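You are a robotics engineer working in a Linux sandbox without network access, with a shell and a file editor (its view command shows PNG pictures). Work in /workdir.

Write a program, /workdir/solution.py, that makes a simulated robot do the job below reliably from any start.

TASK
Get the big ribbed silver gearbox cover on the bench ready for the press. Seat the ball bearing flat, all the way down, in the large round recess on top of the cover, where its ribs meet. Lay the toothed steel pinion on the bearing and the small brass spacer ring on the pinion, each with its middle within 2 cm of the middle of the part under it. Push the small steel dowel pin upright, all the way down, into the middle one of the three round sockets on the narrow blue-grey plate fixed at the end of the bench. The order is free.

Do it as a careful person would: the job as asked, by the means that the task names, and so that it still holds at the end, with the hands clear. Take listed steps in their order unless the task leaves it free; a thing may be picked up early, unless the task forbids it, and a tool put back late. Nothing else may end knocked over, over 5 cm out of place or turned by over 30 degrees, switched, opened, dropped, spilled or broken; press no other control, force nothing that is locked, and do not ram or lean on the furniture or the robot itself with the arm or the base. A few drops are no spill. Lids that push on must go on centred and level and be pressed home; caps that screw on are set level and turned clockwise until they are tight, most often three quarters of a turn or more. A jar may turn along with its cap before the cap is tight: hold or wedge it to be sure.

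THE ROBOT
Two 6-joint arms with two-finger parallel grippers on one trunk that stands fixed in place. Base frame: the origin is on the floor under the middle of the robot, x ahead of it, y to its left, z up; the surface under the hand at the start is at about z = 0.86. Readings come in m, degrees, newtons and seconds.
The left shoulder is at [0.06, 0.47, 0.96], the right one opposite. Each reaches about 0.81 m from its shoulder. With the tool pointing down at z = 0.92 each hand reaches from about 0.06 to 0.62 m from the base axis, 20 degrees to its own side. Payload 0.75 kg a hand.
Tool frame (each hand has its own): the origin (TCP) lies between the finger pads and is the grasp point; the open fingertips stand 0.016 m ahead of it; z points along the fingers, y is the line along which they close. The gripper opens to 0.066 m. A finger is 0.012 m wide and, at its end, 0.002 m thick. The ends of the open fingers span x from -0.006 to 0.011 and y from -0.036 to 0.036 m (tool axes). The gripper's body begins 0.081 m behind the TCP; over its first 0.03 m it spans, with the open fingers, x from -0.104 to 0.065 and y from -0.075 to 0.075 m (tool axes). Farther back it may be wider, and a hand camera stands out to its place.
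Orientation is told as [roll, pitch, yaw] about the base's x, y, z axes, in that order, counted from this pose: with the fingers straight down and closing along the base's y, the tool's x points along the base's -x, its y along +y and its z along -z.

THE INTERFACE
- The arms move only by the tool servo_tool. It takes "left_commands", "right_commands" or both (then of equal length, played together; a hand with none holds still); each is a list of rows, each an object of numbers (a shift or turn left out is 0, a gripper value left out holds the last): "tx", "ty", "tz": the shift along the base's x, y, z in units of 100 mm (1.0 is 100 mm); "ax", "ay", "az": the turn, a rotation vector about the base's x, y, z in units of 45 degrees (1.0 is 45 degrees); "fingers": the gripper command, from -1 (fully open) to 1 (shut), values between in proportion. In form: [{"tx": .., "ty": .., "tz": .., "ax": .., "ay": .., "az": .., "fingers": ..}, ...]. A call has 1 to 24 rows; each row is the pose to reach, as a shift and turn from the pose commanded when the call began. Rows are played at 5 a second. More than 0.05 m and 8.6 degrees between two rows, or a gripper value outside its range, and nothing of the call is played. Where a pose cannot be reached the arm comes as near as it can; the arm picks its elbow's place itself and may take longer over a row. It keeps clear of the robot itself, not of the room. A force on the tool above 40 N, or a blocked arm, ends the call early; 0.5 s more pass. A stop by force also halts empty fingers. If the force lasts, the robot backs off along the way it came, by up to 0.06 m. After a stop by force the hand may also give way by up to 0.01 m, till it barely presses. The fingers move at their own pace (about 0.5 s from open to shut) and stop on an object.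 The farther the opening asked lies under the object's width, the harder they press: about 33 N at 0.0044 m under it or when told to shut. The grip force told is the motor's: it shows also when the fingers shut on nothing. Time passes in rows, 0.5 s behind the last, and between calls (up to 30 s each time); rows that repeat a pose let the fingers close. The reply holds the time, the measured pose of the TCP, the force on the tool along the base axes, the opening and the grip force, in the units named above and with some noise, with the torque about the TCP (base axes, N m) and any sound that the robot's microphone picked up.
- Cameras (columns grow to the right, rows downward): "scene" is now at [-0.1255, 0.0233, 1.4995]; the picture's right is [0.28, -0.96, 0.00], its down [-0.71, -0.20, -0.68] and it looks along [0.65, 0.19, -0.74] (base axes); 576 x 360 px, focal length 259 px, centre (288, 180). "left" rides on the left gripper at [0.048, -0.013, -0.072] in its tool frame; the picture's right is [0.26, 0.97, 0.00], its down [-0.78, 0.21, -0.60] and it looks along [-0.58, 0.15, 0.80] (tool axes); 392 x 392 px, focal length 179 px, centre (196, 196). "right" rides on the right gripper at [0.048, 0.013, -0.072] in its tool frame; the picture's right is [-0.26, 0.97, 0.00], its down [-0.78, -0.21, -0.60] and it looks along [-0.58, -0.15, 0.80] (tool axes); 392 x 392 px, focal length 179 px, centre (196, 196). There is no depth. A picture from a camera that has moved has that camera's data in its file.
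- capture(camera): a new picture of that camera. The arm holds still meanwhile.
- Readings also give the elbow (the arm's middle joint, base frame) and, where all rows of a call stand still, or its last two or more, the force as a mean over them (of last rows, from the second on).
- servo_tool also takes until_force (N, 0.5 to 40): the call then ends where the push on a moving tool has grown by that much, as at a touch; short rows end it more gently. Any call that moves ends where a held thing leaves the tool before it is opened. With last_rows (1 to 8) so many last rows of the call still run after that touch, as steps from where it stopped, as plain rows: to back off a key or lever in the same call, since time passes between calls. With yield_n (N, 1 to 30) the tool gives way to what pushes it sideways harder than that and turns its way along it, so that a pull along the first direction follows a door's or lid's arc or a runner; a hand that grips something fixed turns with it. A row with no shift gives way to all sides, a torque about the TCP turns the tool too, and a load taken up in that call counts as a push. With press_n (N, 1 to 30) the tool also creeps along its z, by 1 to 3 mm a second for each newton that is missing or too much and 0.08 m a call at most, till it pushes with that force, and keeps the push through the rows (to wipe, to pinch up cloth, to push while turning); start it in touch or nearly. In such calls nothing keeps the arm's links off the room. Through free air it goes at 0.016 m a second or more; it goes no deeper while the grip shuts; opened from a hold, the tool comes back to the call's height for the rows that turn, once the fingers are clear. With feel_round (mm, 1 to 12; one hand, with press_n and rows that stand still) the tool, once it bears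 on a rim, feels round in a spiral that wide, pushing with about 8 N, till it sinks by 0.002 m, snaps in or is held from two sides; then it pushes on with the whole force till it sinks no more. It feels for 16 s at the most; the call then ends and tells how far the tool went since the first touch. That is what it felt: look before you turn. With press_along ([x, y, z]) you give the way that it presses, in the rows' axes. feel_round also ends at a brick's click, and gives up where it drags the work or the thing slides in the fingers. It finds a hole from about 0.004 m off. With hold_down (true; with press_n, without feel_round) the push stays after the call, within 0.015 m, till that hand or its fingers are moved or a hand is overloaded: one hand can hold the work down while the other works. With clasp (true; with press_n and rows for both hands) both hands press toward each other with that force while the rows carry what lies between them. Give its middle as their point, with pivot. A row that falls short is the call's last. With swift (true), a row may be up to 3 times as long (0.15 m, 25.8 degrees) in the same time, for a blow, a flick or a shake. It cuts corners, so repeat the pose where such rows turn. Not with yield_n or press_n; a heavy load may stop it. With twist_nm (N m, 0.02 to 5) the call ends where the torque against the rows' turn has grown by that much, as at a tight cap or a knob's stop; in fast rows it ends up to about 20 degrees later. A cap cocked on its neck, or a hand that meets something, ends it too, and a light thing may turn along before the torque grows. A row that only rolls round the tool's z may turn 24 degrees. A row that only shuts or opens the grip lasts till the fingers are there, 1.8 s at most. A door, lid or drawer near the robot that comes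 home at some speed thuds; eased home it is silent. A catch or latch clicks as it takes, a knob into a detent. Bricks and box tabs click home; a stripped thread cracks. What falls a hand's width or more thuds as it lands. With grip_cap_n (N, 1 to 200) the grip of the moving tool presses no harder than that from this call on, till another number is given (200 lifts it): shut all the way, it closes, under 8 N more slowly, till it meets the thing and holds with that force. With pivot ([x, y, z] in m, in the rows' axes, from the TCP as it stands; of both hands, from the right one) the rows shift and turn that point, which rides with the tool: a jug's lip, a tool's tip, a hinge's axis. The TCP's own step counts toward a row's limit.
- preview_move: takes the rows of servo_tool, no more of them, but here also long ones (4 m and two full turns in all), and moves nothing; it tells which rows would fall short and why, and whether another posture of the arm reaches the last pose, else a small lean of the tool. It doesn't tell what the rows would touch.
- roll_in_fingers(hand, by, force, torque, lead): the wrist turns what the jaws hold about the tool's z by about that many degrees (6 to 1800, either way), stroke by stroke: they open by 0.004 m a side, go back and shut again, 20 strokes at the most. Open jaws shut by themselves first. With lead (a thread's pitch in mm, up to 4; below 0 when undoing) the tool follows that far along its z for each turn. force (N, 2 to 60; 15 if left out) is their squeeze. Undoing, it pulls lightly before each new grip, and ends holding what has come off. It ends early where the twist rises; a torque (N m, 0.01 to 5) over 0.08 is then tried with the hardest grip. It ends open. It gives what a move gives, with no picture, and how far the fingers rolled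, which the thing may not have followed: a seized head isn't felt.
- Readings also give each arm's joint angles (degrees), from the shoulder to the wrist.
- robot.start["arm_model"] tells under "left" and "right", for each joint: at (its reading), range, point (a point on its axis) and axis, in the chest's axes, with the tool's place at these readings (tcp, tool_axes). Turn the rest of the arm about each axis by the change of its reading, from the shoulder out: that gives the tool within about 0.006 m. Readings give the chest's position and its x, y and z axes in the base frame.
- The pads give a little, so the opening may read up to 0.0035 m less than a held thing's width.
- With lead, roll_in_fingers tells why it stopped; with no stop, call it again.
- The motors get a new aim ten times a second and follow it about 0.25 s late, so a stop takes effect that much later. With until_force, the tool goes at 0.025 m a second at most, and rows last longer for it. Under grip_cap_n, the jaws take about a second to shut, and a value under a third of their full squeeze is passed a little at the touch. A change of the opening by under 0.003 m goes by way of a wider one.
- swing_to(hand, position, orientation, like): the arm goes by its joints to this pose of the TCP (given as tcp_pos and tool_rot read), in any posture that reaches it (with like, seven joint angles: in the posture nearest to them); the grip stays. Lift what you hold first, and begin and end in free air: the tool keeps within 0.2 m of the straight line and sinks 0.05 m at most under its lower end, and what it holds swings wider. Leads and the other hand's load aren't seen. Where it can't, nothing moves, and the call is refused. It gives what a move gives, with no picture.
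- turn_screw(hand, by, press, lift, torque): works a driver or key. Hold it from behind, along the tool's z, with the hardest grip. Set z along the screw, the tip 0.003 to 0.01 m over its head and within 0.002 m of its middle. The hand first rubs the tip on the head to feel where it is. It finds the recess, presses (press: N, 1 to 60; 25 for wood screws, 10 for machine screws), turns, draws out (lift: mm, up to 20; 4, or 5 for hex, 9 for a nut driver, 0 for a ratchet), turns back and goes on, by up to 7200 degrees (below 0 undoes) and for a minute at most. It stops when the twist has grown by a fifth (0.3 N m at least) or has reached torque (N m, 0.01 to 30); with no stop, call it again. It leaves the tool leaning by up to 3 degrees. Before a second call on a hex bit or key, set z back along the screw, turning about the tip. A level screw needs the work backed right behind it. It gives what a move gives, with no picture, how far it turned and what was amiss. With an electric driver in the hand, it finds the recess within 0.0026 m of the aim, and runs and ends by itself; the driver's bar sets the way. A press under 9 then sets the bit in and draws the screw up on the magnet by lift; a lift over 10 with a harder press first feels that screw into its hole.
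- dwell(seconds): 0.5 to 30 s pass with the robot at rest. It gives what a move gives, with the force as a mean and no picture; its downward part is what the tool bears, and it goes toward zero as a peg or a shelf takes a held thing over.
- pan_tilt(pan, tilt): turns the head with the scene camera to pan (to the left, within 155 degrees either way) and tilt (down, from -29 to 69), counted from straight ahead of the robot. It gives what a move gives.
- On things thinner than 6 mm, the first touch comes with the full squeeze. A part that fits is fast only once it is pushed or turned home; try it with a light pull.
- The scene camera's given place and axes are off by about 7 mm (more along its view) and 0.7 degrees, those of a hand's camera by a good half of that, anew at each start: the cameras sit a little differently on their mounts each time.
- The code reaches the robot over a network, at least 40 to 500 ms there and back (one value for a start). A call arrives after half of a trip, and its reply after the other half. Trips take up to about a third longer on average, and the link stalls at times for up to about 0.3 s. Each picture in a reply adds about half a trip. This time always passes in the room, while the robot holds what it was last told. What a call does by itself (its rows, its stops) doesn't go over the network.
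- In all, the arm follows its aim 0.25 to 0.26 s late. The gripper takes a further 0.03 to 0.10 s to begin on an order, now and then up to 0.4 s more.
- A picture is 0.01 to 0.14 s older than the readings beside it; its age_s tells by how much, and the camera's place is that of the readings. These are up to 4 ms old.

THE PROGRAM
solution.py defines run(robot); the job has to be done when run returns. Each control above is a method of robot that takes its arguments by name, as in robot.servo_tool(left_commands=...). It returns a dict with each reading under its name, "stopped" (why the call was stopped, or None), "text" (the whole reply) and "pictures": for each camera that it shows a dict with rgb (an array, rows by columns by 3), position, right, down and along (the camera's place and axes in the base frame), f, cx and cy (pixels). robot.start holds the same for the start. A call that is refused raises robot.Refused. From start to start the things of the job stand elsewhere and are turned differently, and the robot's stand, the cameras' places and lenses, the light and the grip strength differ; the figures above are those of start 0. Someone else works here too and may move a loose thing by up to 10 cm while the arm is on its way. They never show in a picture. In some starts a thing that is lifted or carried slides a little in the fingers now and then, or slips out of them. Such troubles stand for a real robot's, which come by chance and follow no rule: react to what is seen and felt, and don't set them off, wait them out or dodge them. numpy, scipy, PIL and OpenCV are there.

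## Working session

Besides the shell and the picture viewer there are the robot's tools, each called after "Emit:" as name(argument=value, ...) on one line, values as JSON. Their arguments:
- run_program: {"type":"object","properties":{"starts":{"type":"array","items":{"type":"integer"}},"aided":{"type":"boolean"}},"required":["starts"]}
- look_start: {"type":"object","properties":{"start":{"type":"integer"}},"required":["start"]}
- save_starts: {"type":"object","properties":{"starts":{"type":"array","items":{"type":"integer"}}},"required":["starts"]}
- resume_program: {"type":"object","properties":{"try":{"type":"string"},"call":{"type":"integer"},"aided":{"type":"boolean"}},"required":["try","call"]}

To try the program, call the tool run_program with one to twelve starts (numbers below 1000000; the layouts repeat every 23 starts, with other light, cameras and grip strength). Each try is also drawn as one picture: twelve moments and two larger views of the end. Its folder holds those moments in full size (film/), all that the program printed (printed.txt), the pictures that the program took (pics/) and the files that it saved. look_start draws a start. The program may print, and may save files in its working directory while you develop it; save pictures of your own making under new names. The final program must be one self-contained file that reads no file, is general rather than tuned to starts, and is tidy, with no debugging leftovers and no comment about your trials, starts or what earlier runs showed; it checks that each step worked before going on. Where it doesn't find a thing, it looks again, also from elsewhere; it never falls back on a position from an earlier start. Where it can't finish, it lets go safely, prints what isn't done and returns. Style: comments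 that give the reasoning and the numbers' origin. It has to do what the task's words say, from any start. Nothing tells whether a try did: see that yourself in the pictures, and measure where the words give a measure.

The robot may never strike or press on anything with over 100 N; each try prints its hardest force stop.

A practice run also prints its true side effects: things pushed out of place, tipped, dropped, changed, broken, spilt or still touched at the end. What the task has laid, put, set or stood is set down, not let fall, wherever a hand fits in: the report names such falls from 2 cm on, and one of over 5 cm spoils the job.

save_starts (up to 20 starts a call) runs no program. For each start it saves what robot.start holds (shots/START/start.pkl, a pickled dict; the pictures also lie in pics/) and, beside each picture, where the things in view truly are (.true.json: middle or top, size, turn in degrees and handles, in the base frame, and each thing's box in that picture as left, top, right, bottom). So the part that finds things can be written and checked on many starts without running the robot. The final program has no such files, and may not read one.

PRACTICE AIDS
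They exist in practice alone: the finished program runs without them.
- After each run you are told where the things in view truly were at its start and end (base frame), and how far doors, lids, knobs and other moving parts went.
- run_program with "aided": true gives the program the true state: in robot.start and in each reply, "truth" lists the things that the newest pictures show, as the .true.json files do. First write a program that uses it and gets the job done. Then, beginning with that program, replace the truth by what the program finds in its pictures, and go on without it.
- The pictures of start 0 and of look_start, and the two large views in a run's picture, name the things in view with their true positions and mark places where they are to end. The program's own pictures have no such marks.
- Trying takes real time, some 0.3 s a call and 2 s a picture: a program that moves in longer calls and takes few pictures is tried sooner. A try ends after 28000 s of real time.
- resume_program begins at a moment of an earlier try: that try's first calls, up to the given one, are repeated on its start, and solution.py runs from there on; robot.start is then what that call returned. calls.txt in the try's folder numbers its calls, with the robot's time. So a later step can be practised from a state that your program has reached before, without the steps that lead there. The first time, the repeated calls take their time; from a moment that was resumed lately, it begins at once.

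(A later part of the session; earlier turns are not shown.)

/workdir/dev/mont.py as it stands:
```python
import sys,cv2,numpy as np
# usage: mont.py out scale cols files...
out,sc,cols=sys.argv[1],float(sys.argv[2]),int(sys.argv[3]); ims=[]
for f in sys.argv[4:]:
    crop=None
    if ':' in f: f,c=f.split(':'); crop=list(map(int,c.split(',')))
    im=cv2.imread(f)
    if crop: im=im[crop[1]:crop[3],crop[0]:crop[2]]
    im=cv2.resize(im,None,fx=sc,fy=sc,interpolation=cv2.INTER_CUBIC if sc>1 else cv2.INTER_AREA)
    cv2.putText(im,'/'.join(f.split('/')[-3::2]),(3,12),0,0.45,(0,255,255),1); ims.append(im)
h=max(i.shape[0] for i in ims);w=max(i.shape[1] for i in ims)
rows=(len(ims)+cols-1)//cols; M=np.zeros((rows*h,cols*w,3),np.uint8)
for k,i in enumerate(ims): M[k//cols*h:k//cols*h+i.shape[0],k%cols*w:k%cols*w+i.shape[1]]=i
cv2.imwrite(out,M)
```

```bash
cd /workdir; cut -c1-220 runs/038_start54/trace.txt | sed -n 1,200p; cat runs/038_start54/printed.txt | tail -30
```

```text
  0 mount True [ 6.1 -3.1 -1.8  0.1  0.1  0. ]
  0 mount True [ 0.5 -4.4  4.   0.1  0.1  0.1]
  5 survey cover [556. 204.] socket [ 616. -160.] ball b [292. 166.] pinion [338. 390.] spacer [364.  -6.] dowel  [434. -68.]
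  7    fit cover 0.95/832 [571.5 231.  907.4] 4.3 d [15.5 27.  -3.6  4.3  0.2  0.1] T[0.57, 0.22, 0.911]/None
  7    fit cover 0.94/830 [571.5 231.  907.4] 4.3 d [15.5 27.  -3.6  4.3  0.2  0.1] T[0.57, 0.22, 0.911]/None
  7 anchor left [ 0.   0.  -0.6  3.6 -1.6  0.4] sd [1.5 1.3 2.  0.4 0.9 2. ]
  9    fit spacer ring 1.00/92 [374.   -5.5 859.4] 0.0 d [-6.2 -3.2 -0.6 -0.  -0.   6.1] T[0.375, 0.004, 0.866]/0
  9 !! stamp 0.171 T[0.375, 0.004, 0.866]/0
  9 grasp spacer ring 2 room 28
 14    fit spacer ring 1.00/92 [376.7  -5.5 858.7] 0.1 d [ 2.9 -0.3 -1.3  0.   0.1  6.3] T[0.375, 0.004, 0.866]/0
 15    trim 1 left [ 0.7 -0.9  0.8  0.1 -0.2  4.7]
 17    fit spacer ring 1.00/92 [376.4  -5.5 857.8] 0.1 d [-0.4  0.2 -2.2  0.1  0.1  4.6] T[0.375, 0.004, 0.866]/0
 18    trim 1 left [ 0.3 -0.  -1.   0.5  0.1  3.3]
 19    grip w 36.7 tip [381.3  -6.5 867.4]
 21    fit spacer ring 1.00/79 [377.4  -7.6 891.8] 0.1 d [ 0.8 -0.8 -0.2 -0.1 -0.2 -0. ] T[0.375, 0.002, 0.899]/1
 25    sink 17.3 -> 7.9 [-3.6, 10.3, 9.4]
 31    grip w 0.0 tip [300.5  18.9 944.2]
 33    trim 1 left [ 1.  -1.9  2.  -0.3 -0.   0.3]
 38    fit cover 0.94/748 [572.6 207.7 915.1] 0.3 d [ 0.3 -0.1  4.1 -0.  -0.3 -0.2] T[0.57, 0.22, 0.911]/None
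 38    fit cover 0.93/744 [572.6 207.7 915.1] 0.3 d [ 0.3 -0.   4.1 -0.  -0.3 -0.2] T[0.57, 0.22, 0.911]/None
 38 anchor left [ 0.   0.1 -0.7  3.6 -1.5  0.6] sd [1.5 1.2 2.  0.4 0.9 1.7]
 40    fit spacer ring 1.00/92 [295.6  20.2 859.1] 0.0 d [-7.4  1.4 -0.9  0.   0.  -8.6] T[0.296, 0.029, 0.866]/180
 40 !! stamp 0.004 T[0.296, 0.029, 0.866]/180
 40 grasp spacer ring 0 room 18
 45    fit spacer ring 1.00/92 [299.2  18.7 858.8] 0.1 d [ 3.1 -0.7 -1.2  0.1  0.1  6.1] T[0.296, 0.029, 0.866]/180
 48    trim 3 left [0.  0.3 1.7 0.4 0.2 3.2]
 50    fit spacer ring 1.00/92 [300.   17.3 857.7] 0.2 d [ 0.  -0.2 -2.3  0.1  0.2 -0.3] T[0.296, 0.029, 0.866]/180
 54    trim 4 left [-0.4  0.  -1.  -0.  -0.8  1. ]
 55    grip w 36.5 tip [304.3  12.3 867.3]
 57    fit spacer ring 1.00/78 [297.5  16.8 889.2] 0.8 d [-1.3 -0.7 -0.2 -0.8  0.7  0. ] T[0.293, 0.03, 0.896]/179
 62    sink 21.6 -> 10.0 [-4.0, 7.8, 9.2]
 68    grip w 0.0 tip [301.1  18.6 944.8]
 72    trim 3 left [ 0.6 -1.7  1.1 -0.3 -0.1  0. ]
 77    fit cover 0.96/761 [574.2 206.6 914.9] 0.2 d [ 1.6 -1.   3.9  0.  -0.2 -0.3] T[0.57, 0.22, 0.911]/None
 77    fit cover 0.96/760 [574.2 206.6 914.9] 0.2 d [ 1.6 -1.   3.9 -0.  -0.2 -0.3] T[0.57, 0.22, 0.911]/None
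 77 anchor left [ 0.   1.  -2.4  3.6 -0.8  0.5] sd [1.6 1.1 1.8 0.4 0.8 1.6]
 79    fit spacer ring 0.30/28 [322.7  -2.4 859.5] 0.1 d [ 15.5 -18.   -0.5   0.    0.    6.9] T[0.313, 0.018, 0.878]/90
 79    fit spacer ring 0.38/35 [336.4 -18.6 833.7] 10.8 d [ 29.2 -34.2 -26.3  -2.1 -10.6   0. ] T[0.313, 0.018, 0.878]/90
 83 !! the spacer ring is not seen from the left hand
 93 survey cover [556. 204.] socket [ 616. -160.] ball b [292. 166.] pinion [338. 390.] spacer [307.  16.] dowel  [436. -68.]
 95    fit cover 0.91/785 [576.2 206.  912.5] 0.1 d [20.2  2.   1.5 -0.  -0.1  0.3] T[0.57, 0.22, 0.911]/None
 95    fit cover 0.91/784 [576.2 206.  912.5] 0.1 d [20.2  2.   1.5 -0.  -0.1  0.3] T[0.57, 0.22, 0.911]/None
 95 anchor left [ 0.   1.1 -2.3  3.6 -0.8  0.5] sd [1.6 1.1 1.8 0.4 0.8 1.6]
 97    fit spacer ring 0.29/27 [318.9   2.5 859.6] 0.0 d [ -8.4 -15.2  -0.4   0.    0.   -0.2] T[0.313, 0.018, 0.878]/90
 97    fit spacer ring 0.33/30 [327.   -3.9 846.3] 20.8 d [ -0.3 -21.6 -13.7 -10.6  17.9   0. ] T[0.313, 0.018, 0.878]/90
101 !! the spacer ring is not seen from the left hand
111 survey cover [556. 204.] socket [ 616. -160.] ball b [292. 166.] pinion [338. 390.] spacer [327.  18.] dowel  [310.   8.]
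113    fit cover 0.95/818 [575.9 206.2 911.4] 0.1 d [19.9  2.2  0.4  0.1  0.1  0.3] T[0.57, 0.22, 0.911]/None
113    fit cover 0.95/818 [575.9 206.2 911.4] 0.1 d [19.9  2.2  0.4  0.1  0.   0.3] T[0.57, 0.22, 0.911]/None
113 anchor left [ 0.   1.1 -2.3  3.6 -0.9  0.5] sd [1.6 1.1 1.8 0.3 0.8 1.6]
115    fit dowel pin 0.32/29 [325.2  -5.9 865.9] 0.0 x[48.  31.2  0. ] d [ -4.8 -15.9  -0.1   0.   -0.    3. ] T[0.445, -0.06, 0.866]/90
115    fit spacer ring 0.00/3 [343.1  23.8 860. ] 0.0 d [-4.2  4.1 -0.   0.   0.  -0. ] T[0.313, 0.018, 0.878]/90
115    fit spacer ring 0.33/30 [322.7 -24.7 838.3] 5.9 d [-24.6 -44.4 -21.7  -2.3   5.4   0. ] T[0.313, 0.018, 0.878]/90
119 !! the spacer ring is not seen from the left hand
129 survey cover [556. 204.] socket [ 616. -160.] ball b [292. 166.] pinion [338. 390.] spacer [347.  20.] dowel  [436. -68.]
131    fit cover 0.95/815 [576.2 206.1 911.5] 0.1 d [20.2  2.1  0.5  0.1 -0.   0.3] T[0.57, 0.22, 0.911]/None
131    fit cover 0.95/816 [576.2 206.1 911.5] 0.1 d [20.2  2.1  0.5  0.1 -0.   0.3] T[0.57, 0.22, 0.911]/None
131 anchor left [ 0.   1.1 -2.3  3.7 -0.9  0.5] sd [1.6 1.1 1.8 0.3 0.8 1.6]
133    fit spacer ring 0.00/0 [367.5  21.5 860. ] 0.0 d [0. 0. 0. 0. 0. 0.] T[0.313, 0.018, 0.878]/90
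133    fit spacer ring 0.00/0 [367.5  21.5 860. ] 0.0 d [0. 0. 0. 0. 0. 0.] T[0.313, 0.018, 0.878]/90
137 !! the spacer ring is not seen from the left hand
147 survey cover [556. 204.] socket [ 616. -160.] ball b [292. 166.] pinion [338. 390.] spacer [367.  21.] dowel  [438. -70.]
147 !! not done: ball bearing, pinion, spacer ring, dowel pin
9 stamp 0.171 T[0.375, 0.004, 0.866]/0
40 stamp 0.004 T[0.296, 0.029, 0.866]/180
83 the spacer ring is not seen from the left hand
101 the spacer ring is not seen from the left hand
119 the spacer ring is not seen from the left hand
137 the spacer ring is not seen from the left hand
147 not done: ball bearing, pinion, spacer ring, dowel pin
calls 147 t 358 cpu 60
```

```bash
cd /workdir; cut -c1-260 runs/038_start54/calls.txt | sed -n 30,110p; python3 dev/mont.py v/a.png 1.5 3 runs/038_start54/pics/076_left.png runs/038_start54/pics/104_left.png runs/038_start54/pics/123_left.png; ls runs/038_start54/film
```

```text
30 87.5 s servo_tool
31 89.6 s servo_tool
32 93.8 s servo_tool
33 95.7 s servo_tool
34 100.8 s servo_tool
35 103.4 s servo_tool
36 105.1 s servo_tool
37 109.2 s servo_tool
38 109.5 s capture
39 114.8 s servo_tool
40 115.0 s capture
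41 116.5 s servo_tool
42 122.2 s servo_tool
43 125.3 s servo_tool
44 127.2 s servo_tool
45 127.4 s capture
46 129.5 s servo_tool
47 131.4 s servo_tool
48 133.4 s servo_tool
49 135.5 s servo_tool
50 135.7 s capture
51 137.8 s servo_tool
52 139.8 s servo_tool
53 141.7 s servo_tool
54 143.6 s servo_tool
55 146.1 s servo_tool
56 148.5 s servo_tool
57 148.7 s capture
58 154.7 s servo_tool
59 160.2 s servo_tool
60 161.3 s servo_tool
61 163.4 s servo_tool
62 166.3 s servo_tool
63 167.4 s servo_tool
64 169.3 s servo_tool
65 171.9 s servo_tool
66 173.4 s servo_tool
67 175.7 s servo_tool
68 177.8 s servo_tool
69 182.1 s servo_tool
70 184.0 s servo_tool
71 186.0 s servo_tool
72 187.9 s servo_tool
73 193.0 s servo_tool
74 195.5 s servo_tool
75 197.3 s servo_tool
76 201.4 s servo_tool
77 201.7 s capture
78 206.4 s servo_tool
79 206.6 s capture
80 211.5 s servo_tool
81 211.7 s capture
82 214.8 s servo_tool
83 215.0 s capture
84 221.2 s servo_tool
85 222.5 s servo_tool
86 223.7 s pan_tilt
87 223.9 s capture
88 231.9 s pan_tilt
89 232.2 s capture
90 234.4 s pan_tilt
91 234.7 s capture
92 236.7 s pan_tilt
93 236.9 s capture
94 242.7 s servo_tool
95 242.9 s capture
96 247.5 s servo_tool
97 247.7 s capture
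98 252.5 s servo_tool
99 252.6 s capture
100 256.1 s servo_tool
101 256.3 s capture
102 262.4 s servo_tool
103 263.7 s servo_tool
104 265.1 s pan_tilt
105 265.4 s capture
106 273.2 s pan_tilt
107 273.4 s capture
108 275.6 s pan_tilt
109 275.8 s capture
110 277.8 s pan_tilt
00_0s.png
01_24s.png
02_68s.png
03_94s.png
04_122s.png
05_155s.png
06_206s.png
07_235s.png
08_273s.png
09_306s.png
10_346s.png
11_358s.png
```

View /workdir/v/a.png

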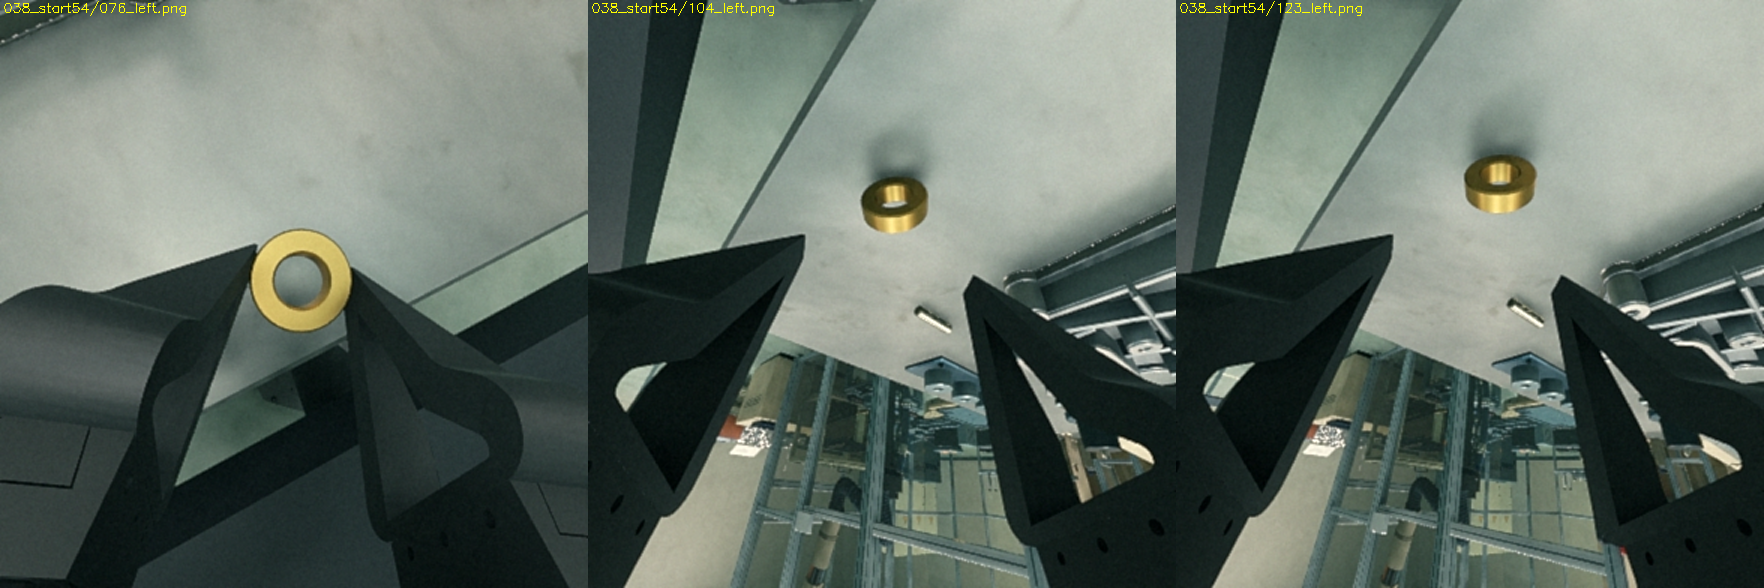

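```bash
cd /workdir; cat dev/hook.py; cat src/4_arm.py
```

```text
# ---- dev hook
import pickle, traceback, time
np.set_printoptions(precision=1,suppress=True,linewidth=200)
LOG=[];TRUTH={};LAST={};OUT=[];NC=[0]
D6=np.repeat([MM,DEG],3)
def say(*a): OUT.append('%3d '%NC[0]+' '.join(str(x) for x in a))
_print=print
def print(*a): say('!!',*a); _print(NC[0],*a)
class Spy:
    def __init__(s,r):
        s._r=r; s.start=r.start; s.Refused=r.Refused; s._take('start',{},r.start)
    def _take(s,n,kw,rep):
        for t in rep.get('truth') or []: TRUTH[t['name']]=t
        LAST.update(rep); LOG.append(('call',n,kw,dict(rep)))
        if rep.get('stopped'): say('  [stop]',rep['stopped'])
    def __getattr__(s,n):
        def f(**kw):
            rep=getattr(s._r,n)(**kw); NC[0]+=1; s._take(n,kw,rep); return rep
        return f
NAMES={'cover':'cover bearing seat','ball bearing':'ball bearing','pinion':'steel pinion','spacer ring':'twelve millimetre brass spacer','dowel pin':'dowel pin','socket plate':'middle dowel socket'}
def tr(shape):
    t=TRUTH.get(NAMES.get(shape.name)); return 'T%s/%s'%(t.get('centre',t.get('top')),t.get('tilt')) if t else ''
def fr(f,shape=None): return '%s %.1f'%(f[:3,3]/MM,slant(f)/DEG)+(' x%s'%(f[:3,0]/DEG) if shape is PIN else '')
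_bf=View.best_fit
def _spyfit(self,shape,exp,*a,**k):
    f=_bf(self,shape,exp,*a,**k); LOG.append(('fit',shape.name,self.edges(shape,f.pose).astype(np.float32),inverse(self.camera)@f.pose,f.share,f.hits,np.packbits(self.hidden),self.camera.copy(),exp,NC[0]))
    say('   fit',shape.name,'%.2f/%d'%(f.share,f.hits),fr(f.pose,shape),'d',gap(f.pose,exp)/D6,tr(shape)); return f
View.best_fit=_spyfit
def wrap(cls,name,before=None,after=None):
    old=getattr(cls,name)
    def new(self,*a,**k):
        if before: before(self,*a,**k)
        r=old(self,*a,**k)
        if after: after(self,r,*a,**k)
        return r
    setattr(cls,name,new)
def _rel(job,r,arm,shape,*a,**k):
    if arm.load and r:
        e=arm.tool@arm.held@(PIN_FOOT if arm.load is PIN else pose()); say('     rel',(e[:3,3]-job.at[shape][:3,3])/MM,e[:2,2]/DEG,'w %.1f'%(arm.opening/MM),'F',LAST.get(arm.side+'_wrist_force'))
wrap(Job,'locate',after=_rel)
wrap(Job,'survey',after=lambda j,r:say('survey',*['%s %s'%(s.name[:6],np.round(f[:2,3]/MM)) for s,f in j.at.items()]))
wrap(Job,'anchor',after=lambda j,r,arm:say('anchor',arm.side,arm.offsets/DEG,'sd',np.sqrt(np.diag(arm.doubt))/DEG))
wrap(Job,'choose',after=lambda j,g,arm,shape,gs:say('grasp',shape.name,list(gs).index(g),'room %.0f'%(room(carry(j.at[shape]@g.tool,hand_points(g.opening)),j.things(shape)).min()/MM)))
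wrap(Job,'inspect',after=lambda j,r,arm,shape,*a:say('PLACED',shape.name,fr(j.placed[shape],shape) if shape in j.placed else 'no',tr(shape)))
wrap(Arm,'calibrate',before=lambda a,p:setattr(a,'_m',a.mount),after=lambda a,r,p:say('mount',r,gap(a.mount,a._m)/D6))
wrap(Arm,'grip',after=lambda a,r,o,*k:say('   grip w %.1f'%(a.opening/MM),'tip',a.tip/MM) if o==0 else None)
wrap(Arm,'sink',before=lambda a,d,*k,**kw:setattr(a,'_z',a.tip[2]),after=lambda a,r,d,*k,**kw:say('   sink %.1f -> %.1f'%(d/MM,(a._z-a.tip[2])/MM),LAST.get(a.side+'_wrist_force')))
wrap(Arm,'trim',before=lambda a,*k,**kw:setattr(a,'_n',NC[0]),after=lambda a,r,g,point=TIP,**kw:say('   trim',NC[0]-a._n,'left',gap(g@pose(point),a.tool@pose(point))/D6))
_run=run
def run(robot):
    t=time.process_time()
    try: _run(Spy(robot))
    except BaseException: _print(traceback.format_exc()[-600:]); say(traceback.format_exc())
    _print('calls',NC[0],'t %.0f cpu %.0f'%(LAST['t'],time.process_time()-t))
    open('trace.txt','w').write('\n'.join(OUT)+'\n'); pickle.dump(LOG,open('log.pkl','wb'))
def _rub(a,r,place,depth): say('   rub %.1f'%(depth/MM),((a.tool@a.held)[:3,3]-place-COVER.height*UP)/MM)
wrap(Arm,'rub',after=_rub)
# -------------------------------------------------------------------- arms

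JOINTS = [0, 1, 3, 4, 5, 6]     # the third of the seven readings belongs to no joint
# Friction makes each joint trail its command by this much before it moves at all, and a
# small move misses by about JITTER (both measured with small steps to and fro).
PLAY = np.array([0.17, 0.48, 0.6, 0.09, 0.17, 0.18]) * DEG
PLAY_PER_METRE = np.array([0, 1.3, 0, 0, 0, 0]) * DEG   # the shoulder's grows with its load, so with the reach
JITTER = np.array([0.05, 0.12, 0.15, 0.1, 0.1, 0.1]) * DEG
FIRST_DOUBT = np.diag(np.square([1.5, 2.5, 2.5, 2.5, 2.5, 2.0])) * DEG ** 2   # of the readings: 2 to 6 degrees in all
FULL_OPENING = 0.066
TIP = np.array([4, 0, 16]) * MM     # middle of the fingertips' end edges in the tool frame
TIP_HALF_WIDTH = 7 * MM             # they reach to x = 11 mm, as the robot's description gives it


def tool_at(tip, rotation):
    """The tool pose whose fingertips' lowest corner is level with tip, their middle over it."""
    middle = np.add(tip, TIP_HALF_WIDTH * abs(rotation[2, 0]) * UP)
    return pose(middle - rotation @ TIP, rotation)


def holding(held, place, rotation):
    """The tool pose, turned about as given, that has a frame held in the fingers level at place."""
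    rotation = levelling(rotation @ held[:3, 2]) @ rotation
    return pose(place - rotation @ held[:3, 3], rotation)


class Arm:
    """One arm and its camera.  Poses are true ones: the readings plus joint offsets learnt from pictures."""

    def __init__(self, robot, side):
        self.robot, self.side = robot, side
        start = robot.start
        model = start["arm_model"][side]
        chest = pose(start["chest position"], np.array(start["chest axes"]).T)
        self.home = np.array(model["at"])[JOINTS] * DEG
        self.limits = np.array(model["range"])[JOINTS].T * DEG
        self.points = carry(chest, model["point"])[JOINTS]
        axes = np.array(model["axis"])[JOINTS] @ chest[:3, :3].T
        self.axes = axes / np.linalg.norm(axes, axis=1)[:, None]
        self.home_tool = chest @ pose(model["tcp"], np.array(model["tool_axes"]).T)
        self.shoulder = self.points[1]
        self.joints = self.home.copy()
        self.slack = np.zeros(6)                    # each command's lead, from the middle of its joint's play
        self.offsets = np.zeros(6)
        self.doubt = FIRST_DOUBT                    # covariance of the offsets
        self.opening = start[side + "_grip_width"]
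        self.stopped = None
        self.load = None                            # the part in the fingers
        self.taken = self.held = None               # its pose in the tool frame: as it was taken, and as last seen
        self.outward = 1 if side == "left" else -1
        self.rest = pose([0.3, 0.1 + 0.5 * self.outward, 1.1], facing(0, 0))    # clear of the head's view
        self.command = pose(self.home_tool[:3, 3], facing(0, 0))    # the tool starts out told to point down
        self.mount = inverse(self.home_tool) @ camera_pose(start["pictures"][side])   # the camera on the tool

    # Kinematics.

    def forward(self, joints):
        """Tool pose and Jacobian."""
        frame, axes, points = np.eye(4), [], []
        for axis, point, angle in zip(self.axes, self.points, joints - self.home):
            axes.append(frame[:3, :3] @ axis)
            points.append(carry(frame, point))
            step = np.eye(4)
            step[:3, :3] = turn(axis * angle)
            step[:3, 3] = point - step[:3, :3] @ point
            frame = frame @ step
        frame = frame @ self.home_tool
        return frame, np.r_[np.cross(axes, frame[:3, 3] - np.array(points)).T, np.transpose(axes)]

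    def jacobian_at(self, point):
        frame, jacobian = self.forward(self.joints + self.offsets)
        jacobian[:3] += np.cross(jacobian[3:].T, point - frame[:3, 3]).T
        return jacobian

    def solve(self, goal, joints):
        for _ in range(60):
            frame, jacobian = self.forward(joints)
            miss = gap(goal, frame)
            if np.abs(miss).max() < 1e-6:
                return joints
            step = np.linalg.solve(jacobian.T @ jacobian + 1e-6 * np.eye(6), jacobian.T @ miss)
            joints = joints + step * min(1, 0.3 / np.abs(step).max())
        return None

    def posture(self, goal, spare=0.0):
        """Joint readings for a tool pose, elbow up, wrist down and spare short of every limit; else None."""
        wrist = carry(goal @ inverse(self.home_tool), self.points[4])
        if np.linalg.norm(wrist - self.shoulder) > 0.62:    # upper arm and forearm together
            return None
        # The elbow stays bent by 38 degrees or more: on a straighter arm the joints' friction
        # reads as up to 30 N and can trip the 40 N stop.
        low = np.maximum(self.limits[0] + 4 * DEG, np.array([-180, -180, 38, -100, 8, -180]) * DEG)
        high = np.minimum(self.limits[1] - 4 * DEG, np.array([180, 180, 180, 100, 180, 180]) * DEG)
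        waist = self.home[0] + self.axes[0, 2] * wrapped(self.heading(goal[:3, 3]) - self.heading(self.points[4]))
        seeds = [np.r_[waist, np.array([10, 90, 0, 60, spin]) * DEG] for spin in (0, 120, -120)]
        for seed in [self.joints + self.offsets] + seeds:
            joints = self.solve(goal, seed)
            if joints is not None:
                joints = wrapped(joints - self.offsets)
                if (joints > low + spare).all() and (joints < high - spare).all():
                    return joints
        return None

    def leaning(self, goal):
        """goal, leant about the fingertips by as little as brings it within reach."""
        tip = carry(goal, TIP)
        across = turn(self.heading(tip) * UP)[:, 1]
        for angle in sorted(range(-48, 49, 4), key=abs):
            frame = pose(tip, turn(angle * DEG * across) @ goal[:3, :3]) @ pose(-TIP)
            if self.posture(frame, DEG) is not None:
                return frame
        raise Trouble(f"the {self.side} arm does not reach {np.round(tip, 2)}")

    def heading(self, place):
        return np.arctan2(place[1] - self.shoulder[1], place[0] - self.shoulder[0])

    @property
    def tool(self):
        return self.forward(self.joints + self.offsets)[0]

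    @property
    def tip(self):
        return carry(self.tool, TIP)

    # Readings and pictures.

    def read(self, reply, commanded=0.0):
        """Take the readings after a call that has changed the joints' commands by so much."""
        # Joint angles are rounded to 0.1 degree, so the finer TCP reading polishes them.
        joints = np.array(reply[self.side + "_joint angles"])[JOINTS] * DEG
        frame, jacobian = self.forward(joints)
        slope = jacobian[:3]
        miss = reply[self.side + "_tcp_pos"] - frame[:3, 3]
        joints += slope.T @ np.linalg.solve(slope @ slope.T + (0.15 * MM / (0.04 * DEG)) ** 2 * np.eye(3), miss)
        self.joints, self.slack = joints, self.slack + commanded - (joints - self.joints)
        self.opening = reply[self.side + "_grip_width"]
        self.stopped = reply["stopped"]
        if self.stopped:    # a stop sets the command to where the tool is
            self.command, self.slack = self.forward(joints)[0], np.zeros(6)

    def look(self):
        view = View(self.robot.capture(camera=self.side)["pictures"][self.side], self.tool @ self.mount)
        for side in (1, -1):
            view.hide(carry(self.tool, finger_hull(self.opening, side)))
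        return view

    def calibrate(self, picture):
        """Find how the camera truly sits (up to 10 mm off) from the outline of the open fingers."""
        view = View(picture, self.mount)
        view.grey = np.minimum(view.grey, 70)   # black fingers against anything brighter
        fingers = Shape("fingers", finger_edges(self.opening))
        shifts = lattice(0.0141, MM, np.arange(-14, 15) * MM)
        frame = view.search(fingers, [pose()], shifts, count=1, blur=1.5, samples=60)[0][1]
        fit = view.fit(fingers, frame, pose(), spread(4 * MM, 4 * MM, 0.35 * DEG, 0.35 * DEG), (4, 3, 2, 2, 1.5))
        self.mount = inverse(fit.pose) @ self.mount
        return fit.share > 0.7

    def doubt_at(self, point):
        """Covariance of the pose in which the camera shows a thing at point; the arm also flexes a little."""
        jacobian = self.jacobian_at(point)
        return jacobian @ self.doubt @ jacobian.T + spread(1.5 * MM, 1.5 * MM, 0.25 * DEG, 0.25 * DEG)

    def learn(self, view, fit, level):
        """A thing that lies flat at a known height shows the error of the joint offsets (a Kalman step)."""
        told = np.ix_([2, 3, 4], [2, 3, 4])
        place = fit.pose[:3, 3]
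        miss = np.r_[level - place[2], turn_vector(levelling(fit.pose[:3, 2]))[:2]]
        before = self.doubt_at(place)[told]
        gain = self.doubt @ self.jacobian_at(place)[2:5].T @ inverse(before)
        self.offsets = self.offsets + gain @ miss
        self.doubt = self.doubt - gain @ (before - fit.cover[told]) @ gain.T + (0.15 * DEG) ** 2 * np.eye(6)
        camera = self.tool @ self.mount
        fit.pose, view.camera = camera @ inverse(view.camera) @ fit.pose, camera

    # Motion.

    def send(self, rows, **options):
        try:
            return self.robot.servo_tool(**{self.side + "_commands": rows}, **options)
        except self.robot.Refused as refusal:
            raise Trouble(f"the {self.side} arm refused a move: {refusal}") from None

    def drive(self, path, hold=2, press=False):
        """Follow joint readings, each command led by its joint's play, and end in the middle of the play.

        With press the commands stay where they got to, so the tool goes on pushing at what it met.
        """
        last = self.joints
        commands, slack = [last + self.slack], self.slack * press
        for joints in path:
            play = PLAY + PLAY_PER_METRE * np.hypot(*(self.forward(joints)[0][:3, 3] - self.shoulder)[:2])
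            slack = np.where(np.abs(joints - last) > 1e-5, play * np.sign(joints - last), slack)
            commands.append(joints + slack)
            last = joints
        commands += [commands[-1]] * hold + [last] * (not press)
        rows = commands[:1]
        for command in commands[1:]:    # a row may be 0.05 m and 8.6 degrees long
            step = gap(self.forward(command)[0], self.forward(rows[-1])[0])
            count = int(max(np.linalg.norm(step[:3]) / 0.044, np.linalg.norm(step[3:]) / (7.8 * DEG))) + 1
            rows += list(np.linspace(rows[-1], command, count + 1)[1:])
        # Gravity leaves the tool short of its command; that sag is kept, and swings round with the waist.
        sag = gap(self.command, self.forward(rows[0])[0]).reshape(2, 3)
        aims = [nudged(self.forward(row)[0], (sag @ turn(self.axes[0] * (row - rows[0])[0]).T).ravel())
                for row in rows]
        for first in range(0, len(rows) - 1, 24):
            end = min(first + 24, len(rows) - 1)
            steps = [gap(aim, self.command) / np.repeat([0.1, 45 * DEG], 3) for aim in aims[first + 1:end + 1]]
            reply = self.send([dict(zip(("tx", "ty", "tz", "ax", "ay", "az"), step.tolist())) for step in steps])
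            self.command = aims[end]
            self.read(reply, rows[end] - rows[first])
            if self.stopped:
                return
        if not press:   # each joint stood at the end of its play, wherever sag had put that
            self.slack = np.zeros(6)

    def move(self, *goals, speed=0.15, **options):
        """Go through tool poses, turning the joints evenly between them and easing in and out."""
        stops = [self.joints]
        for goal in goals:
            stops.append(self.posture(goal))
            if stops[-1] is None:
                raise Trouble(f"the {self.side} arm does not reach {np.round(goal[:3, 3], 2)}")
        steps = [gap(self.forward(b)[0], self.forward(a)[0]) for a, b in zip(stops, stops[1:])]
        seconds = np.cumsum([0] + [max(np.linalg.norm(step[:3]) / speed, np.abs(b - a).max() / (30 * DEG), 0.01)
                                   for step, a, b in zip(steps, stops, stops[1:])])
        share = np.linspace(0, 1, int(seconds[-1] * 6) + 3)[1:]
        times = seconds[-1] * (share - 0.4 * np.sin(2 * np.pi * share) / (2 * np.pi))
        self.drive(np.array([np.interp(times, seconds, column) for column in np.transpose(stops)]).T, **options)
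        if self.stopped:
            raise Trouble(f"the {self.side} arm was stopped: {self.stopped}")

    def trim(self, goal, point=TIP, across=0.5 * MM, height=MM, tilt=DEG, tries=8):
        """Bring a point of the tool to its place at goal, moving as few of the sticky joints as will do."""
        weight = 1 / np.array([across, across, height, tilt, tilt, 3 * tilt])
        unfollowed = np.zeros(6)
        for _ in range(tries):
            here = self.tool @ pose(point)
            miss = weight * gap(goal @ pose(point), here)
            if np.abs(miss).max() < 1:
                return
            slope = weight[:, None] * self.jacobian_at(here[:3, 3])
            options = []
            for chosen in itertools.product((0, 1), repeat=6):
                part = slope * chosen
                step = np.linalg.solve(part.T @ part + np.eye(6) / (10 * DEG) ** 2, part.T @ miss)
                options.append((np.sum((miss - part @ step) ** 2) + np.sum((part * JITTER) ** 2), step))
            step = min(options, key=lambda option: option[0])[1]
            if not step.any():
                return
            aim = self.joints + step
            self.drive([aim - step / 2, aim], hold=3)
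            unfollowed += aim - self.joints
            if self.stopped:
                raise Trouble(f"the {self.side} arm was stopped: {self.stopped}")
            if slope[2] @ unfollowed * height < -0.007:     # more than friction: the hand stands on something
                return self.drive([self.joints - unfollowed])

    def sink(self, depth):
        """Push the hand down by the shoulder alone: friction locks the other joints, so it keeps its line."""
        step = np.eye(6)[1] * -depth / self.jacobian_at(self.tip)[2, 1]
        shares = np.linspace(0, 1, int(abs(depth) / (3 * MM)) + 3)[1:]
        self.drive([self.joints + share * step for share in shares], press=True)

    def rub(self, place, depth):
        """Sink very slowly while the load circles in on a place.

        Only waist and wrist circle, as they have the least friction.  The circles shrink from 2.5 mm,
        so that a load dragging on a rim still ends near their middle.
        """
        here = (self.tool @ self.held)[:3, 3]
        slope = self.jacobian_at(here)
        share = np.linspace(0, 1, 23)[1:, None]
        circles = 2.5 * MM * (1 - share) * np.c_[np.cos(8 * np.pi * share), np.sin(8 * np.pi * share)]
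        path = self.joints - share * np.eye(6)[1] * depth / slope[2, 1]
        path[:, [0, 4]] += ((place - here)[:2] + circles) @ inverse(slope[:2, [0, 4]]).T
        self.drive(path, press=True)

    def ease(self):
        """Stop pushing, without moving."""
        self.drive([], hold=1)

    def grip(self, opening, rows=5):
        self.read(self.send([{"fingers": 1 - 2 * opening / FULL_OPENING}] * rows))
```

```bash
cd /workdir; cat src/1_geometry.py src/2_shapes.py src/5_plan.py
```

```text
"""Get the gearbox cover ready for the press.

The left arm seats the bearing and lays the pinion and the spacer on it; the
right arm stands the dowel pin in the middle socket.

The arms read a centimetre or more wrong, while the bearing has 0.5 mm of play
and the pin 1 mm.  So the head camera only tells roughly where things are.
All fine work goes by the hand cameras: an edge model of each part is fitted to
the picture, which gives its pose against the fingers seen in the same camera.
Lengths are in metres, except in the tables of the parts' shapes (millimetres).
"""
import itertools

import cv2
import numpy as np

MM = 0.001
DEG = np.pi / 180
UP = np.array([0.0, 0.0, 1.0])
BENCH = 0.86    # height of the bench top, as the robot's description gives it


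class Trouble(Exception):
    """A step did not work out; the caller looks again and retries."""


# ---------------------------------------------------------------- geometry

def turn(vector):
    """Rotation matrix of a rotation vector."""
    return cv2.Rodrigues(np.array(vector, float))[0]


def turn_vector(rotation):
    """Rotation vector of a rotation matrix."""
    skew = (rotation - rotation.T)[[2, 0, 1], [1, 2, 0]] / 2
    sine, cosine = np.linalg.norm(skew), (np.trace(rotation) - 1) / 2
    if sine < 1e-6:
        return skew if cosine > 0 else cv2.Rodrigues(rotation.copy())[0].ravel()
    return skew * np.arctan2(sine, cosine) / sine


def pose(place=(0, 0, 0), rotation=np.eye(3)):
    """4 x 4 pose; rounded axes are squared up."""
    u, _, vt = np.linalg.svd(rotation)
    out = np.eye(4)
    out[:3, :3], out[:3, 3] = u @ vt, place
    return out


inverse = np.linalg.inv


def carry(frame, points):
    """Points given in a frame, told in the frame's parent."""
    return np.asarray(points) @ frame[:3, :3].T + frame[:3, 3]


def raised(frame, height):
    return pose(height * UP) @ frame


def gap(goal, frame):
    """Shift and turn (base axes) that take frame to goal."""
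    return np.r_[goal[:3, 3] - frame[:3, 3], turn_vector(goal[:3, :3] @ frame[:3, :3].T)]


def nudged(frame, step):
    """The frame shifted, and turned about its own origin."""
    return pose(frame[:3, 3] + step[:3], turn(step[3:]) @ frame[:3, :3])


def levelling(axis):
    """The shortest turn that takes an axis straight up."""
    normal = np.cross(axis, UP)
    sine = np.linalg.norm(normal)
    return turn(normal * np.arctan2(sine, axis[2]) / max(sine, 1e-9))


def slant(frame):
    return np.arccos(np.clip(frame[2, 2], -1, 1))


def facing(heading, lean, spin=0.0):
    """Tool axes: fingers down, leaning forward towards heading, spun about their length."""
    return turn(heading * UP) @ turn([0, -lean, 0]) @ np.diag([-1.0, 1, -1]) @ turn(spin * UP)


def wrapped(angle):
    return (angle + np.pi) % (2 * np.pi) - np.pi


# ------------------------------------------------------------------ shapes
# A shape is a table of edge samples: the point, the direction from the bright
# side of the edge to the dark one, and the edge's own direction.  Flat machined
# tops show brighter than the bevels, walls and holes round them, so most edges
# are the borders of top faces.  The sizes were measured on close-up pictures.

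DISC, HOLE = 1, -1


def circle(radius, z, kind, x=0.0, y=0.0, span=(0, 360), step=3.0):
    count = max(10, int((span[1] - span[0]) * DEG * radius / step))
    angle = (span[0] + (np.arange(count) + 0.5) * (span[1] - span[0]) / count) * DEG
    out = np.c_[np.cos(angle), np.sin(angle), np.zeros(count)]
    return np.c_[([x, y, z] + radius * out) * MM, kind * out, np.cross(UP, out)]


def line(start, end, dark, step=3.0):
    run = np.subtract(end, start)
    length = np.linalg.norm(run)
    count = max(3, int(length / step))
    points = start + run * (np.arange(count)[:, None] + 0.5) / count
    return np.c_[points * MM, np.tile(np.r_[dark, run / length], (count, 1))]


RECESS_EDGES = np.vstack([circle(21.8, 0, HOLE), circle(36.95, 12.2, HOLE), circle(43.2, 12.2, DISC)])
BOLT_BOSSES = [(-122.1, -190.3), (-136.0, -60.0), (-133.3, 59.5), (-81.4, 121.0), (-5.2, 145.6),
               (72.4, 125.9), (127.3, 68.3), (143.7, -15.2), (113.8, -89.4)]


def cover_edges():
    """The cover's top, from the middle of the recess's floor."""
    edges = [RECESS_EDGES, circle(12.85, 8.2, HOLE, -84.9, -18.0), circle(17.05, 8.2, DISC, -84.9, -18.0)]
    for x, y in BOLT_BOSSES:
        edges += [circle(11.3, -11.6, DISC, x, y), circle(5.05, -11.6, HOLE, x, y)]
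    for x, y in [(-18.4, 106.4), (103.6, -27.9), (-99.7, -70.3), (-74.8, -140.5), (69.2, 82.4)]:
        edges += [circle(8.6, 8.0, DISC, x, y), circle(3.75, 8.0, HOLE, x, y)]        # inner bosses
    for x, y in [(-27.7, 48.5), (48.5, 27.7), (28.2, -48.3)]:
        edges.append(circle(6.5, 18.5, DISC, x, y))
    # The keyhole-shaped wall round the recess: arcs between those three studs, and three sides.
    for span in [(-120, -75), (-50, 18), (42, 108)]:
        edges += [circle(52.95, 17.05, HOLE, span=span), circle(57.55, 17.05, DISC, span=span)]
    for half, end, out in [(40.4, -119.9, -1), (44.8, -124.5, 1)]:
        edges.append(line((end, -33, 17.05), (end, 33, 17.05), (-out, 0, 0)))
        edges += [line((-108, side * half, 17.05), (-45, side * half, 17.05), (0, side * out, 0))
                  for side in (1, -1)]
    return np.vstack(edges)


def socket_edges(x):
    return np.vstack([circle(19.05, 24, DISC, x, step=2), circle(8.05, 24, HOLE, x, step=2)])


def plate_edges(eye, _up):
    """Three sockets in a row along x, from the floor of the middle one; the plate is darker than the bench."""
    edges = [socket_edges(x) for x in (-65, 0, 65)]
    for side in (1, -1):
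        # A side that faces the eye shows down to the bench, any other to the foot of its bevel.
        zx, zy = np.where(side * eye[:2] / MM > [100, 35], -6, -1)
        edges += [line((side * 100, -28, zx), (side * 100, 28, zx), (-side, 0, 0), 4),
                  line((-92, side * 34.9, zy), (92, side * 34.9, zy), (0, -side, 0), 4)]
    return np.vstack(edges)


def finger_edges(opening):
    """Outline of the black fingers in the tool frame: tip, back edge and front ridge of each."""
    edges = []
    for side in (1, -1):
        def at(x, y, z):
            return x, side * (opening / MM / 2 + y), z
        edges += [line(at(-2, 0, 14.8), at(5, 0, 15.3), (0, 0, -1), 0.6),
                  line(at(-2, 0.3, 12), at(-20.7, 5.5, -40), (1, 0, 0), 1.8),
                  line(at(8.9, 3.1, 14), at(13, 11.1, -5.5), (-1, 0, 0), 1)]
    return np.vstack(edges)


def pin_edges(eye, up):
    """The 12 x 50 mm pin (axis x, from its middle) as seen from eye: a dark outline."""
    eye = eye / MM
    distance = np.hypot(*eye[1:])
    towards = np.arctan2(eye[2], eye[1])
    graze = np.arccos(min(6 / distance, 1))
    edges = []
    for angle in (towards - graze, towards + graze):
        out = np.array([0, np.cos(angle), np.sin(angle)])
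        edges.append(line(6 * out - [23, 0, 0], 6 * out + [23, 0, 0], -out, 1.5))
    for end in (1, -1):
        if end * up[0] > 0.7:   # an end face that looks up shows as a bright disc
            edges.append(PIN_TOP.edges(eye, up)[:, [2, 0, 1, 5, 3, 4, 8, 6, 7]] + np.eye(9)[0] * 25 * end * MM)
            continue
        # An end that faces the eye shows the far half of its rim as outline, the other end the near half.
        angle = towards + np.pi * (end * eye[0] > 25) + np.linspace(-1, 1, 15)
        out = np.c_[np.zeros(15), np.cos(angle), np.sin(angle)]
        edges.append(np.c_[(5.6 * out + [24.3 * end, 0, 0]) * MM, -out - [end, 0, 0], np.cross([1, 0, 0], out)])
    return np.vstack(edges)


def finger_hull(opening, side):
    """Points on the four long edges of one wedge-shaped finger, in the tool frame."""
    back = np.arange(0, 80, 10.0)       # distance from the tip; the slopes are those of finger_edges
    return np.vstack([np.c_[x, side * (opening / MM / 2 + y), 15.5 - back] * MM
                      for x in (-1 - 0.36 * back, 8.6 + 0.21 * back) for y in (0.1 * back, 2.5 + 0.41 * back)])


def block(corners, margin, top):
    """An upright obstacle: a polygon (or line, or point) grown by margin, and the height of its top."""
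    return np.c_[corners, np.full(len(corners), top)] * MM, margin * MM


class Shape:
    def __init__(self, name, edges, level=BENCH, height=0.0, radius=0.0, bore=0.0, brass=False, blocks=()):
        self.name, self.brass, self.blocks = name, brass, blocks
        self.edges = edges if callable(edges) else lambda eye, up: edges
        self.level = level      # height of the shape's origin while it lies on the bench
        self.height, self.radius, self.bore = height * MM, radius * MM, bore * MM

    def hull(self, frame):
        """Points round both ends of a round part."""
        rims = [circle(self.radius / MM + 1, z, DISC, step=8)[:, :3] for z in (0, self.height / MM)]
        points = np.vstack(rims)
        return carry(frame, points[:, [2, 0, 1]] - [self.height / 2, 0, 0] if self is PIN else points)

    def bulk(self, frame):
        """Points round all of a thing, from its top down to the bench."""
        tops = carry(frame, np.vstack([corners + circle(margin / MM + 3, 0, DISC, step=8)[:, None, :3]
                                       for corners, margin in self.blocks for corners in corners]).reshape(-1, 3))
        return np.vstack([tops, tops * [1, 1, 0] + BENCH * UP])


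def ring(name, height, radius, bore, circles, brass=False):
    """A ring-shaped part, from the middle of its underside."""
    edges = np.vstack([circle(r, height, kind, step=2) for r, kind in circles])
    return Shape(name, edges, BENCH, height, radius, bore, brass, [block([(0, 0)], radius, height)])


# The height of the cover and of the plate is the depth of the hole that takes a part.
WALL = [(-122, -43), *(circle(55.3, 0, DISC, span=(-140, 140), step=20)[:, :2] / MM), (-122, 43), (-122, -43)]
COVER = Shape("cover", cover_edges(), BENCH + 0.051, height=12.2, blocks=[
    block(BOLT_BOSSES + [(30, -140), (64, -242), (-55, -240)], 10, -11),    # flange
    block([(0, 0)], 112, 8), block([(-50, -175), (10, -175)], 28, 10),      # ribbed dome, oval collar
    block([(0, 0)], 43, 12.2), block(WALL + WALL[::-1], 6, 18)])            # rim; there and back, WALL stays hollow
PLATE = Shape("socket plate", plate_edges, BENCH + 0.008, height=24, blocks=[
    block([(-100, -35), (100, -35), (100, 35), (-100, 35)], 0, 2), block([(-65, 0), (65, 0)], 20, 24)])
PIN = Shape("dowel pin", pin_edges, BENCH + 0.006, height=50, radius=6, blocks=[block([(-22, 0), (22, 0)], 6, 6)])
BEARING = ring("ball bearing", 17, 36, 17.5, [(35.2, DISC), (31.1, HOLE), (22.3, DISC), (18.35, HOLE)])
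PINION = ring("pinion", 22, 36, 12.5, [(24.4, HOLE), (19.75, DISC), (13.15, HOLE)])
SPACER = ring("spacer ring", 12, 19, 10.5, [(18.6, DISC), (10.95, HOLE)], brass=True)

PIN_TOP = Shape("pin's top", circle(4.6, 0, DISC, step=0.6), radius=6)

# Features that are quick to search for because they look the same however their owner is turned.
RECESS = Shape("recess", RECESS_EDGES, COVER.level)
SOCKET = Shape("socket", socket_edges(0), PLATE.level)


# ---------------------------------------------------------------- planning

# The front of the gripper's body in the tool frame, as the robot's description gives it.
BODY = np.array(list(itertools.product(np.linspace(-104, 65, 9), np.linspace(-75, 75, 9), (-81, -111)))) * MM


def hand_points(opening):
    return np.vstack([BODY, finger_hull(opening, 1), finger_hull(opening, -1)])


def room(points, things):
    """How far each point is from the nearest of some things, given as {shape: pose}; below 0 inside."""
    least = np.full(len(points), np.inf)
    for shape, frame in things.items():
        for corners, margin in shape.blocks:
            corners = carry(frame, corners)
            rays = points[:, None, :2] - corners[:, :2]
            sides = np.roll(corners[:, :2], -1, 0) - corners[:, :2]
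            along = np.clip((rays * sides).sum(2) / ((sides ** 2).sum(1) + 1e-12), 0, 1)
            beside = np.linalg.norm(rays - along[..., None] * sides, axis=2).min(1)
            bearings = np.arctan2(rays[..., 1], rays[..., 0])
            if len(corners) > 2:    # from inside a polygon its corners go once round
                beside[np.abs(wrapped(bearings - np.roll(bearings, 1, 1)).sum(1)) > np.pi] = 0
            least = np.minimum(least, np.maximum(beside - margin, points[:, 2] - corners[:, 2].max()))
    return least


class Grasp:
    """The tool's pose in a part's frame, how deep the tips go, and the opening before and after closing."""

    def __init__(self, tip, rotation, depth, opening, width):
        self.tool = tool_at(tip * MM, rotation)
        self.depth, self.opening, self.width = depth * MM, opening * MM, width * MM


# Bearing and pinion are wider than the gripper opens, so one finger goes into the bore and the two
# pinch the wall.  Lean (degrees), opening, and the width that the gripper then reads (mm).
RING_GRASPS = {BEARING: (20, 34, 20), PINION: (15, 38, 25.5), SPACER: (25, 60, 35)}


def ring_grasps(shape, heading, outward, spare):
    """Ways to take a ring, the best first.  The wall taken is the one that leaves the ring in the camera's view."""
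    lean, opening, width = RING_GRASPS[shape]
    # 10.5 mm deep, the tips stay off what the spacer lies on, and the bearing goes 6 mm into the recess
    # before a finger meets the rim.  Just to move a ring out of a tight spot, less will do.
    depth = 7 if spare else 10.5
    middle = (shape.radius + shape.bore) / 2 / MM
    walls = [0] if shape is SPACER else [-outward * middle, outward * middle]
    for wall, swing, extra in itertools.product(walls, (0, -20, 20, -40, 40, -65, 65, -90, 90), (0, 5, 10)):
        rotation = facing(heading + swing * DEG, (lean + extra) * DEG)
        yield Grasp((shape.height / MM - depth) * UP + wall * rotation[:, 1], rotation, depth, opening, width)


def turning_grasps(heading):
    """Ways to take the spacer with the wrist half turned: turned back to a lean of 52, it holds it on edge."""
    for swing in (20, -20, 35, -35, 0, 55, -55, 80, -80):
        ahead = turn((heading + swing * DEG) * UP)[:, 0]
        yield Grasp(2.5 * UP + 5 * ahead, facing(heading + swing * DEG, 36 * DEG, np.pi), 9.5, 60, 35)


def pin_grasps():
    """Ways to take the lying pin by one end, so that it can be stood up.

    The fingers lean 40 degrees along it; spun half a turn they then hold it upright at a lean of 50,
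    with the camera looking down into the socket.
    """
    for lean, opening, end in itertools.product((40, 35, 45), (34, 24), (1, -1)):
        yield Grasp(np.array([-13 * end, 0, -6]), facing(np.pi * (end < 0), lean * DEG), 12, opening, 10)


def spare_pin_grasps():
    """Ways to take the pin just to move it: across its middle, or by its two end faces."""
    for lean, (azimuth, opening, width) in itertools.product(
            (10, 0, 20, 30, 40), ((0, 30, 10), (180, 30, 10), (90, 66, 48), (-90, 66, 48))):
        yield Grasp(np.array([0, 0, -6]), facing(azimuth * DEG, lean * DEG), 12, opening, width)
```

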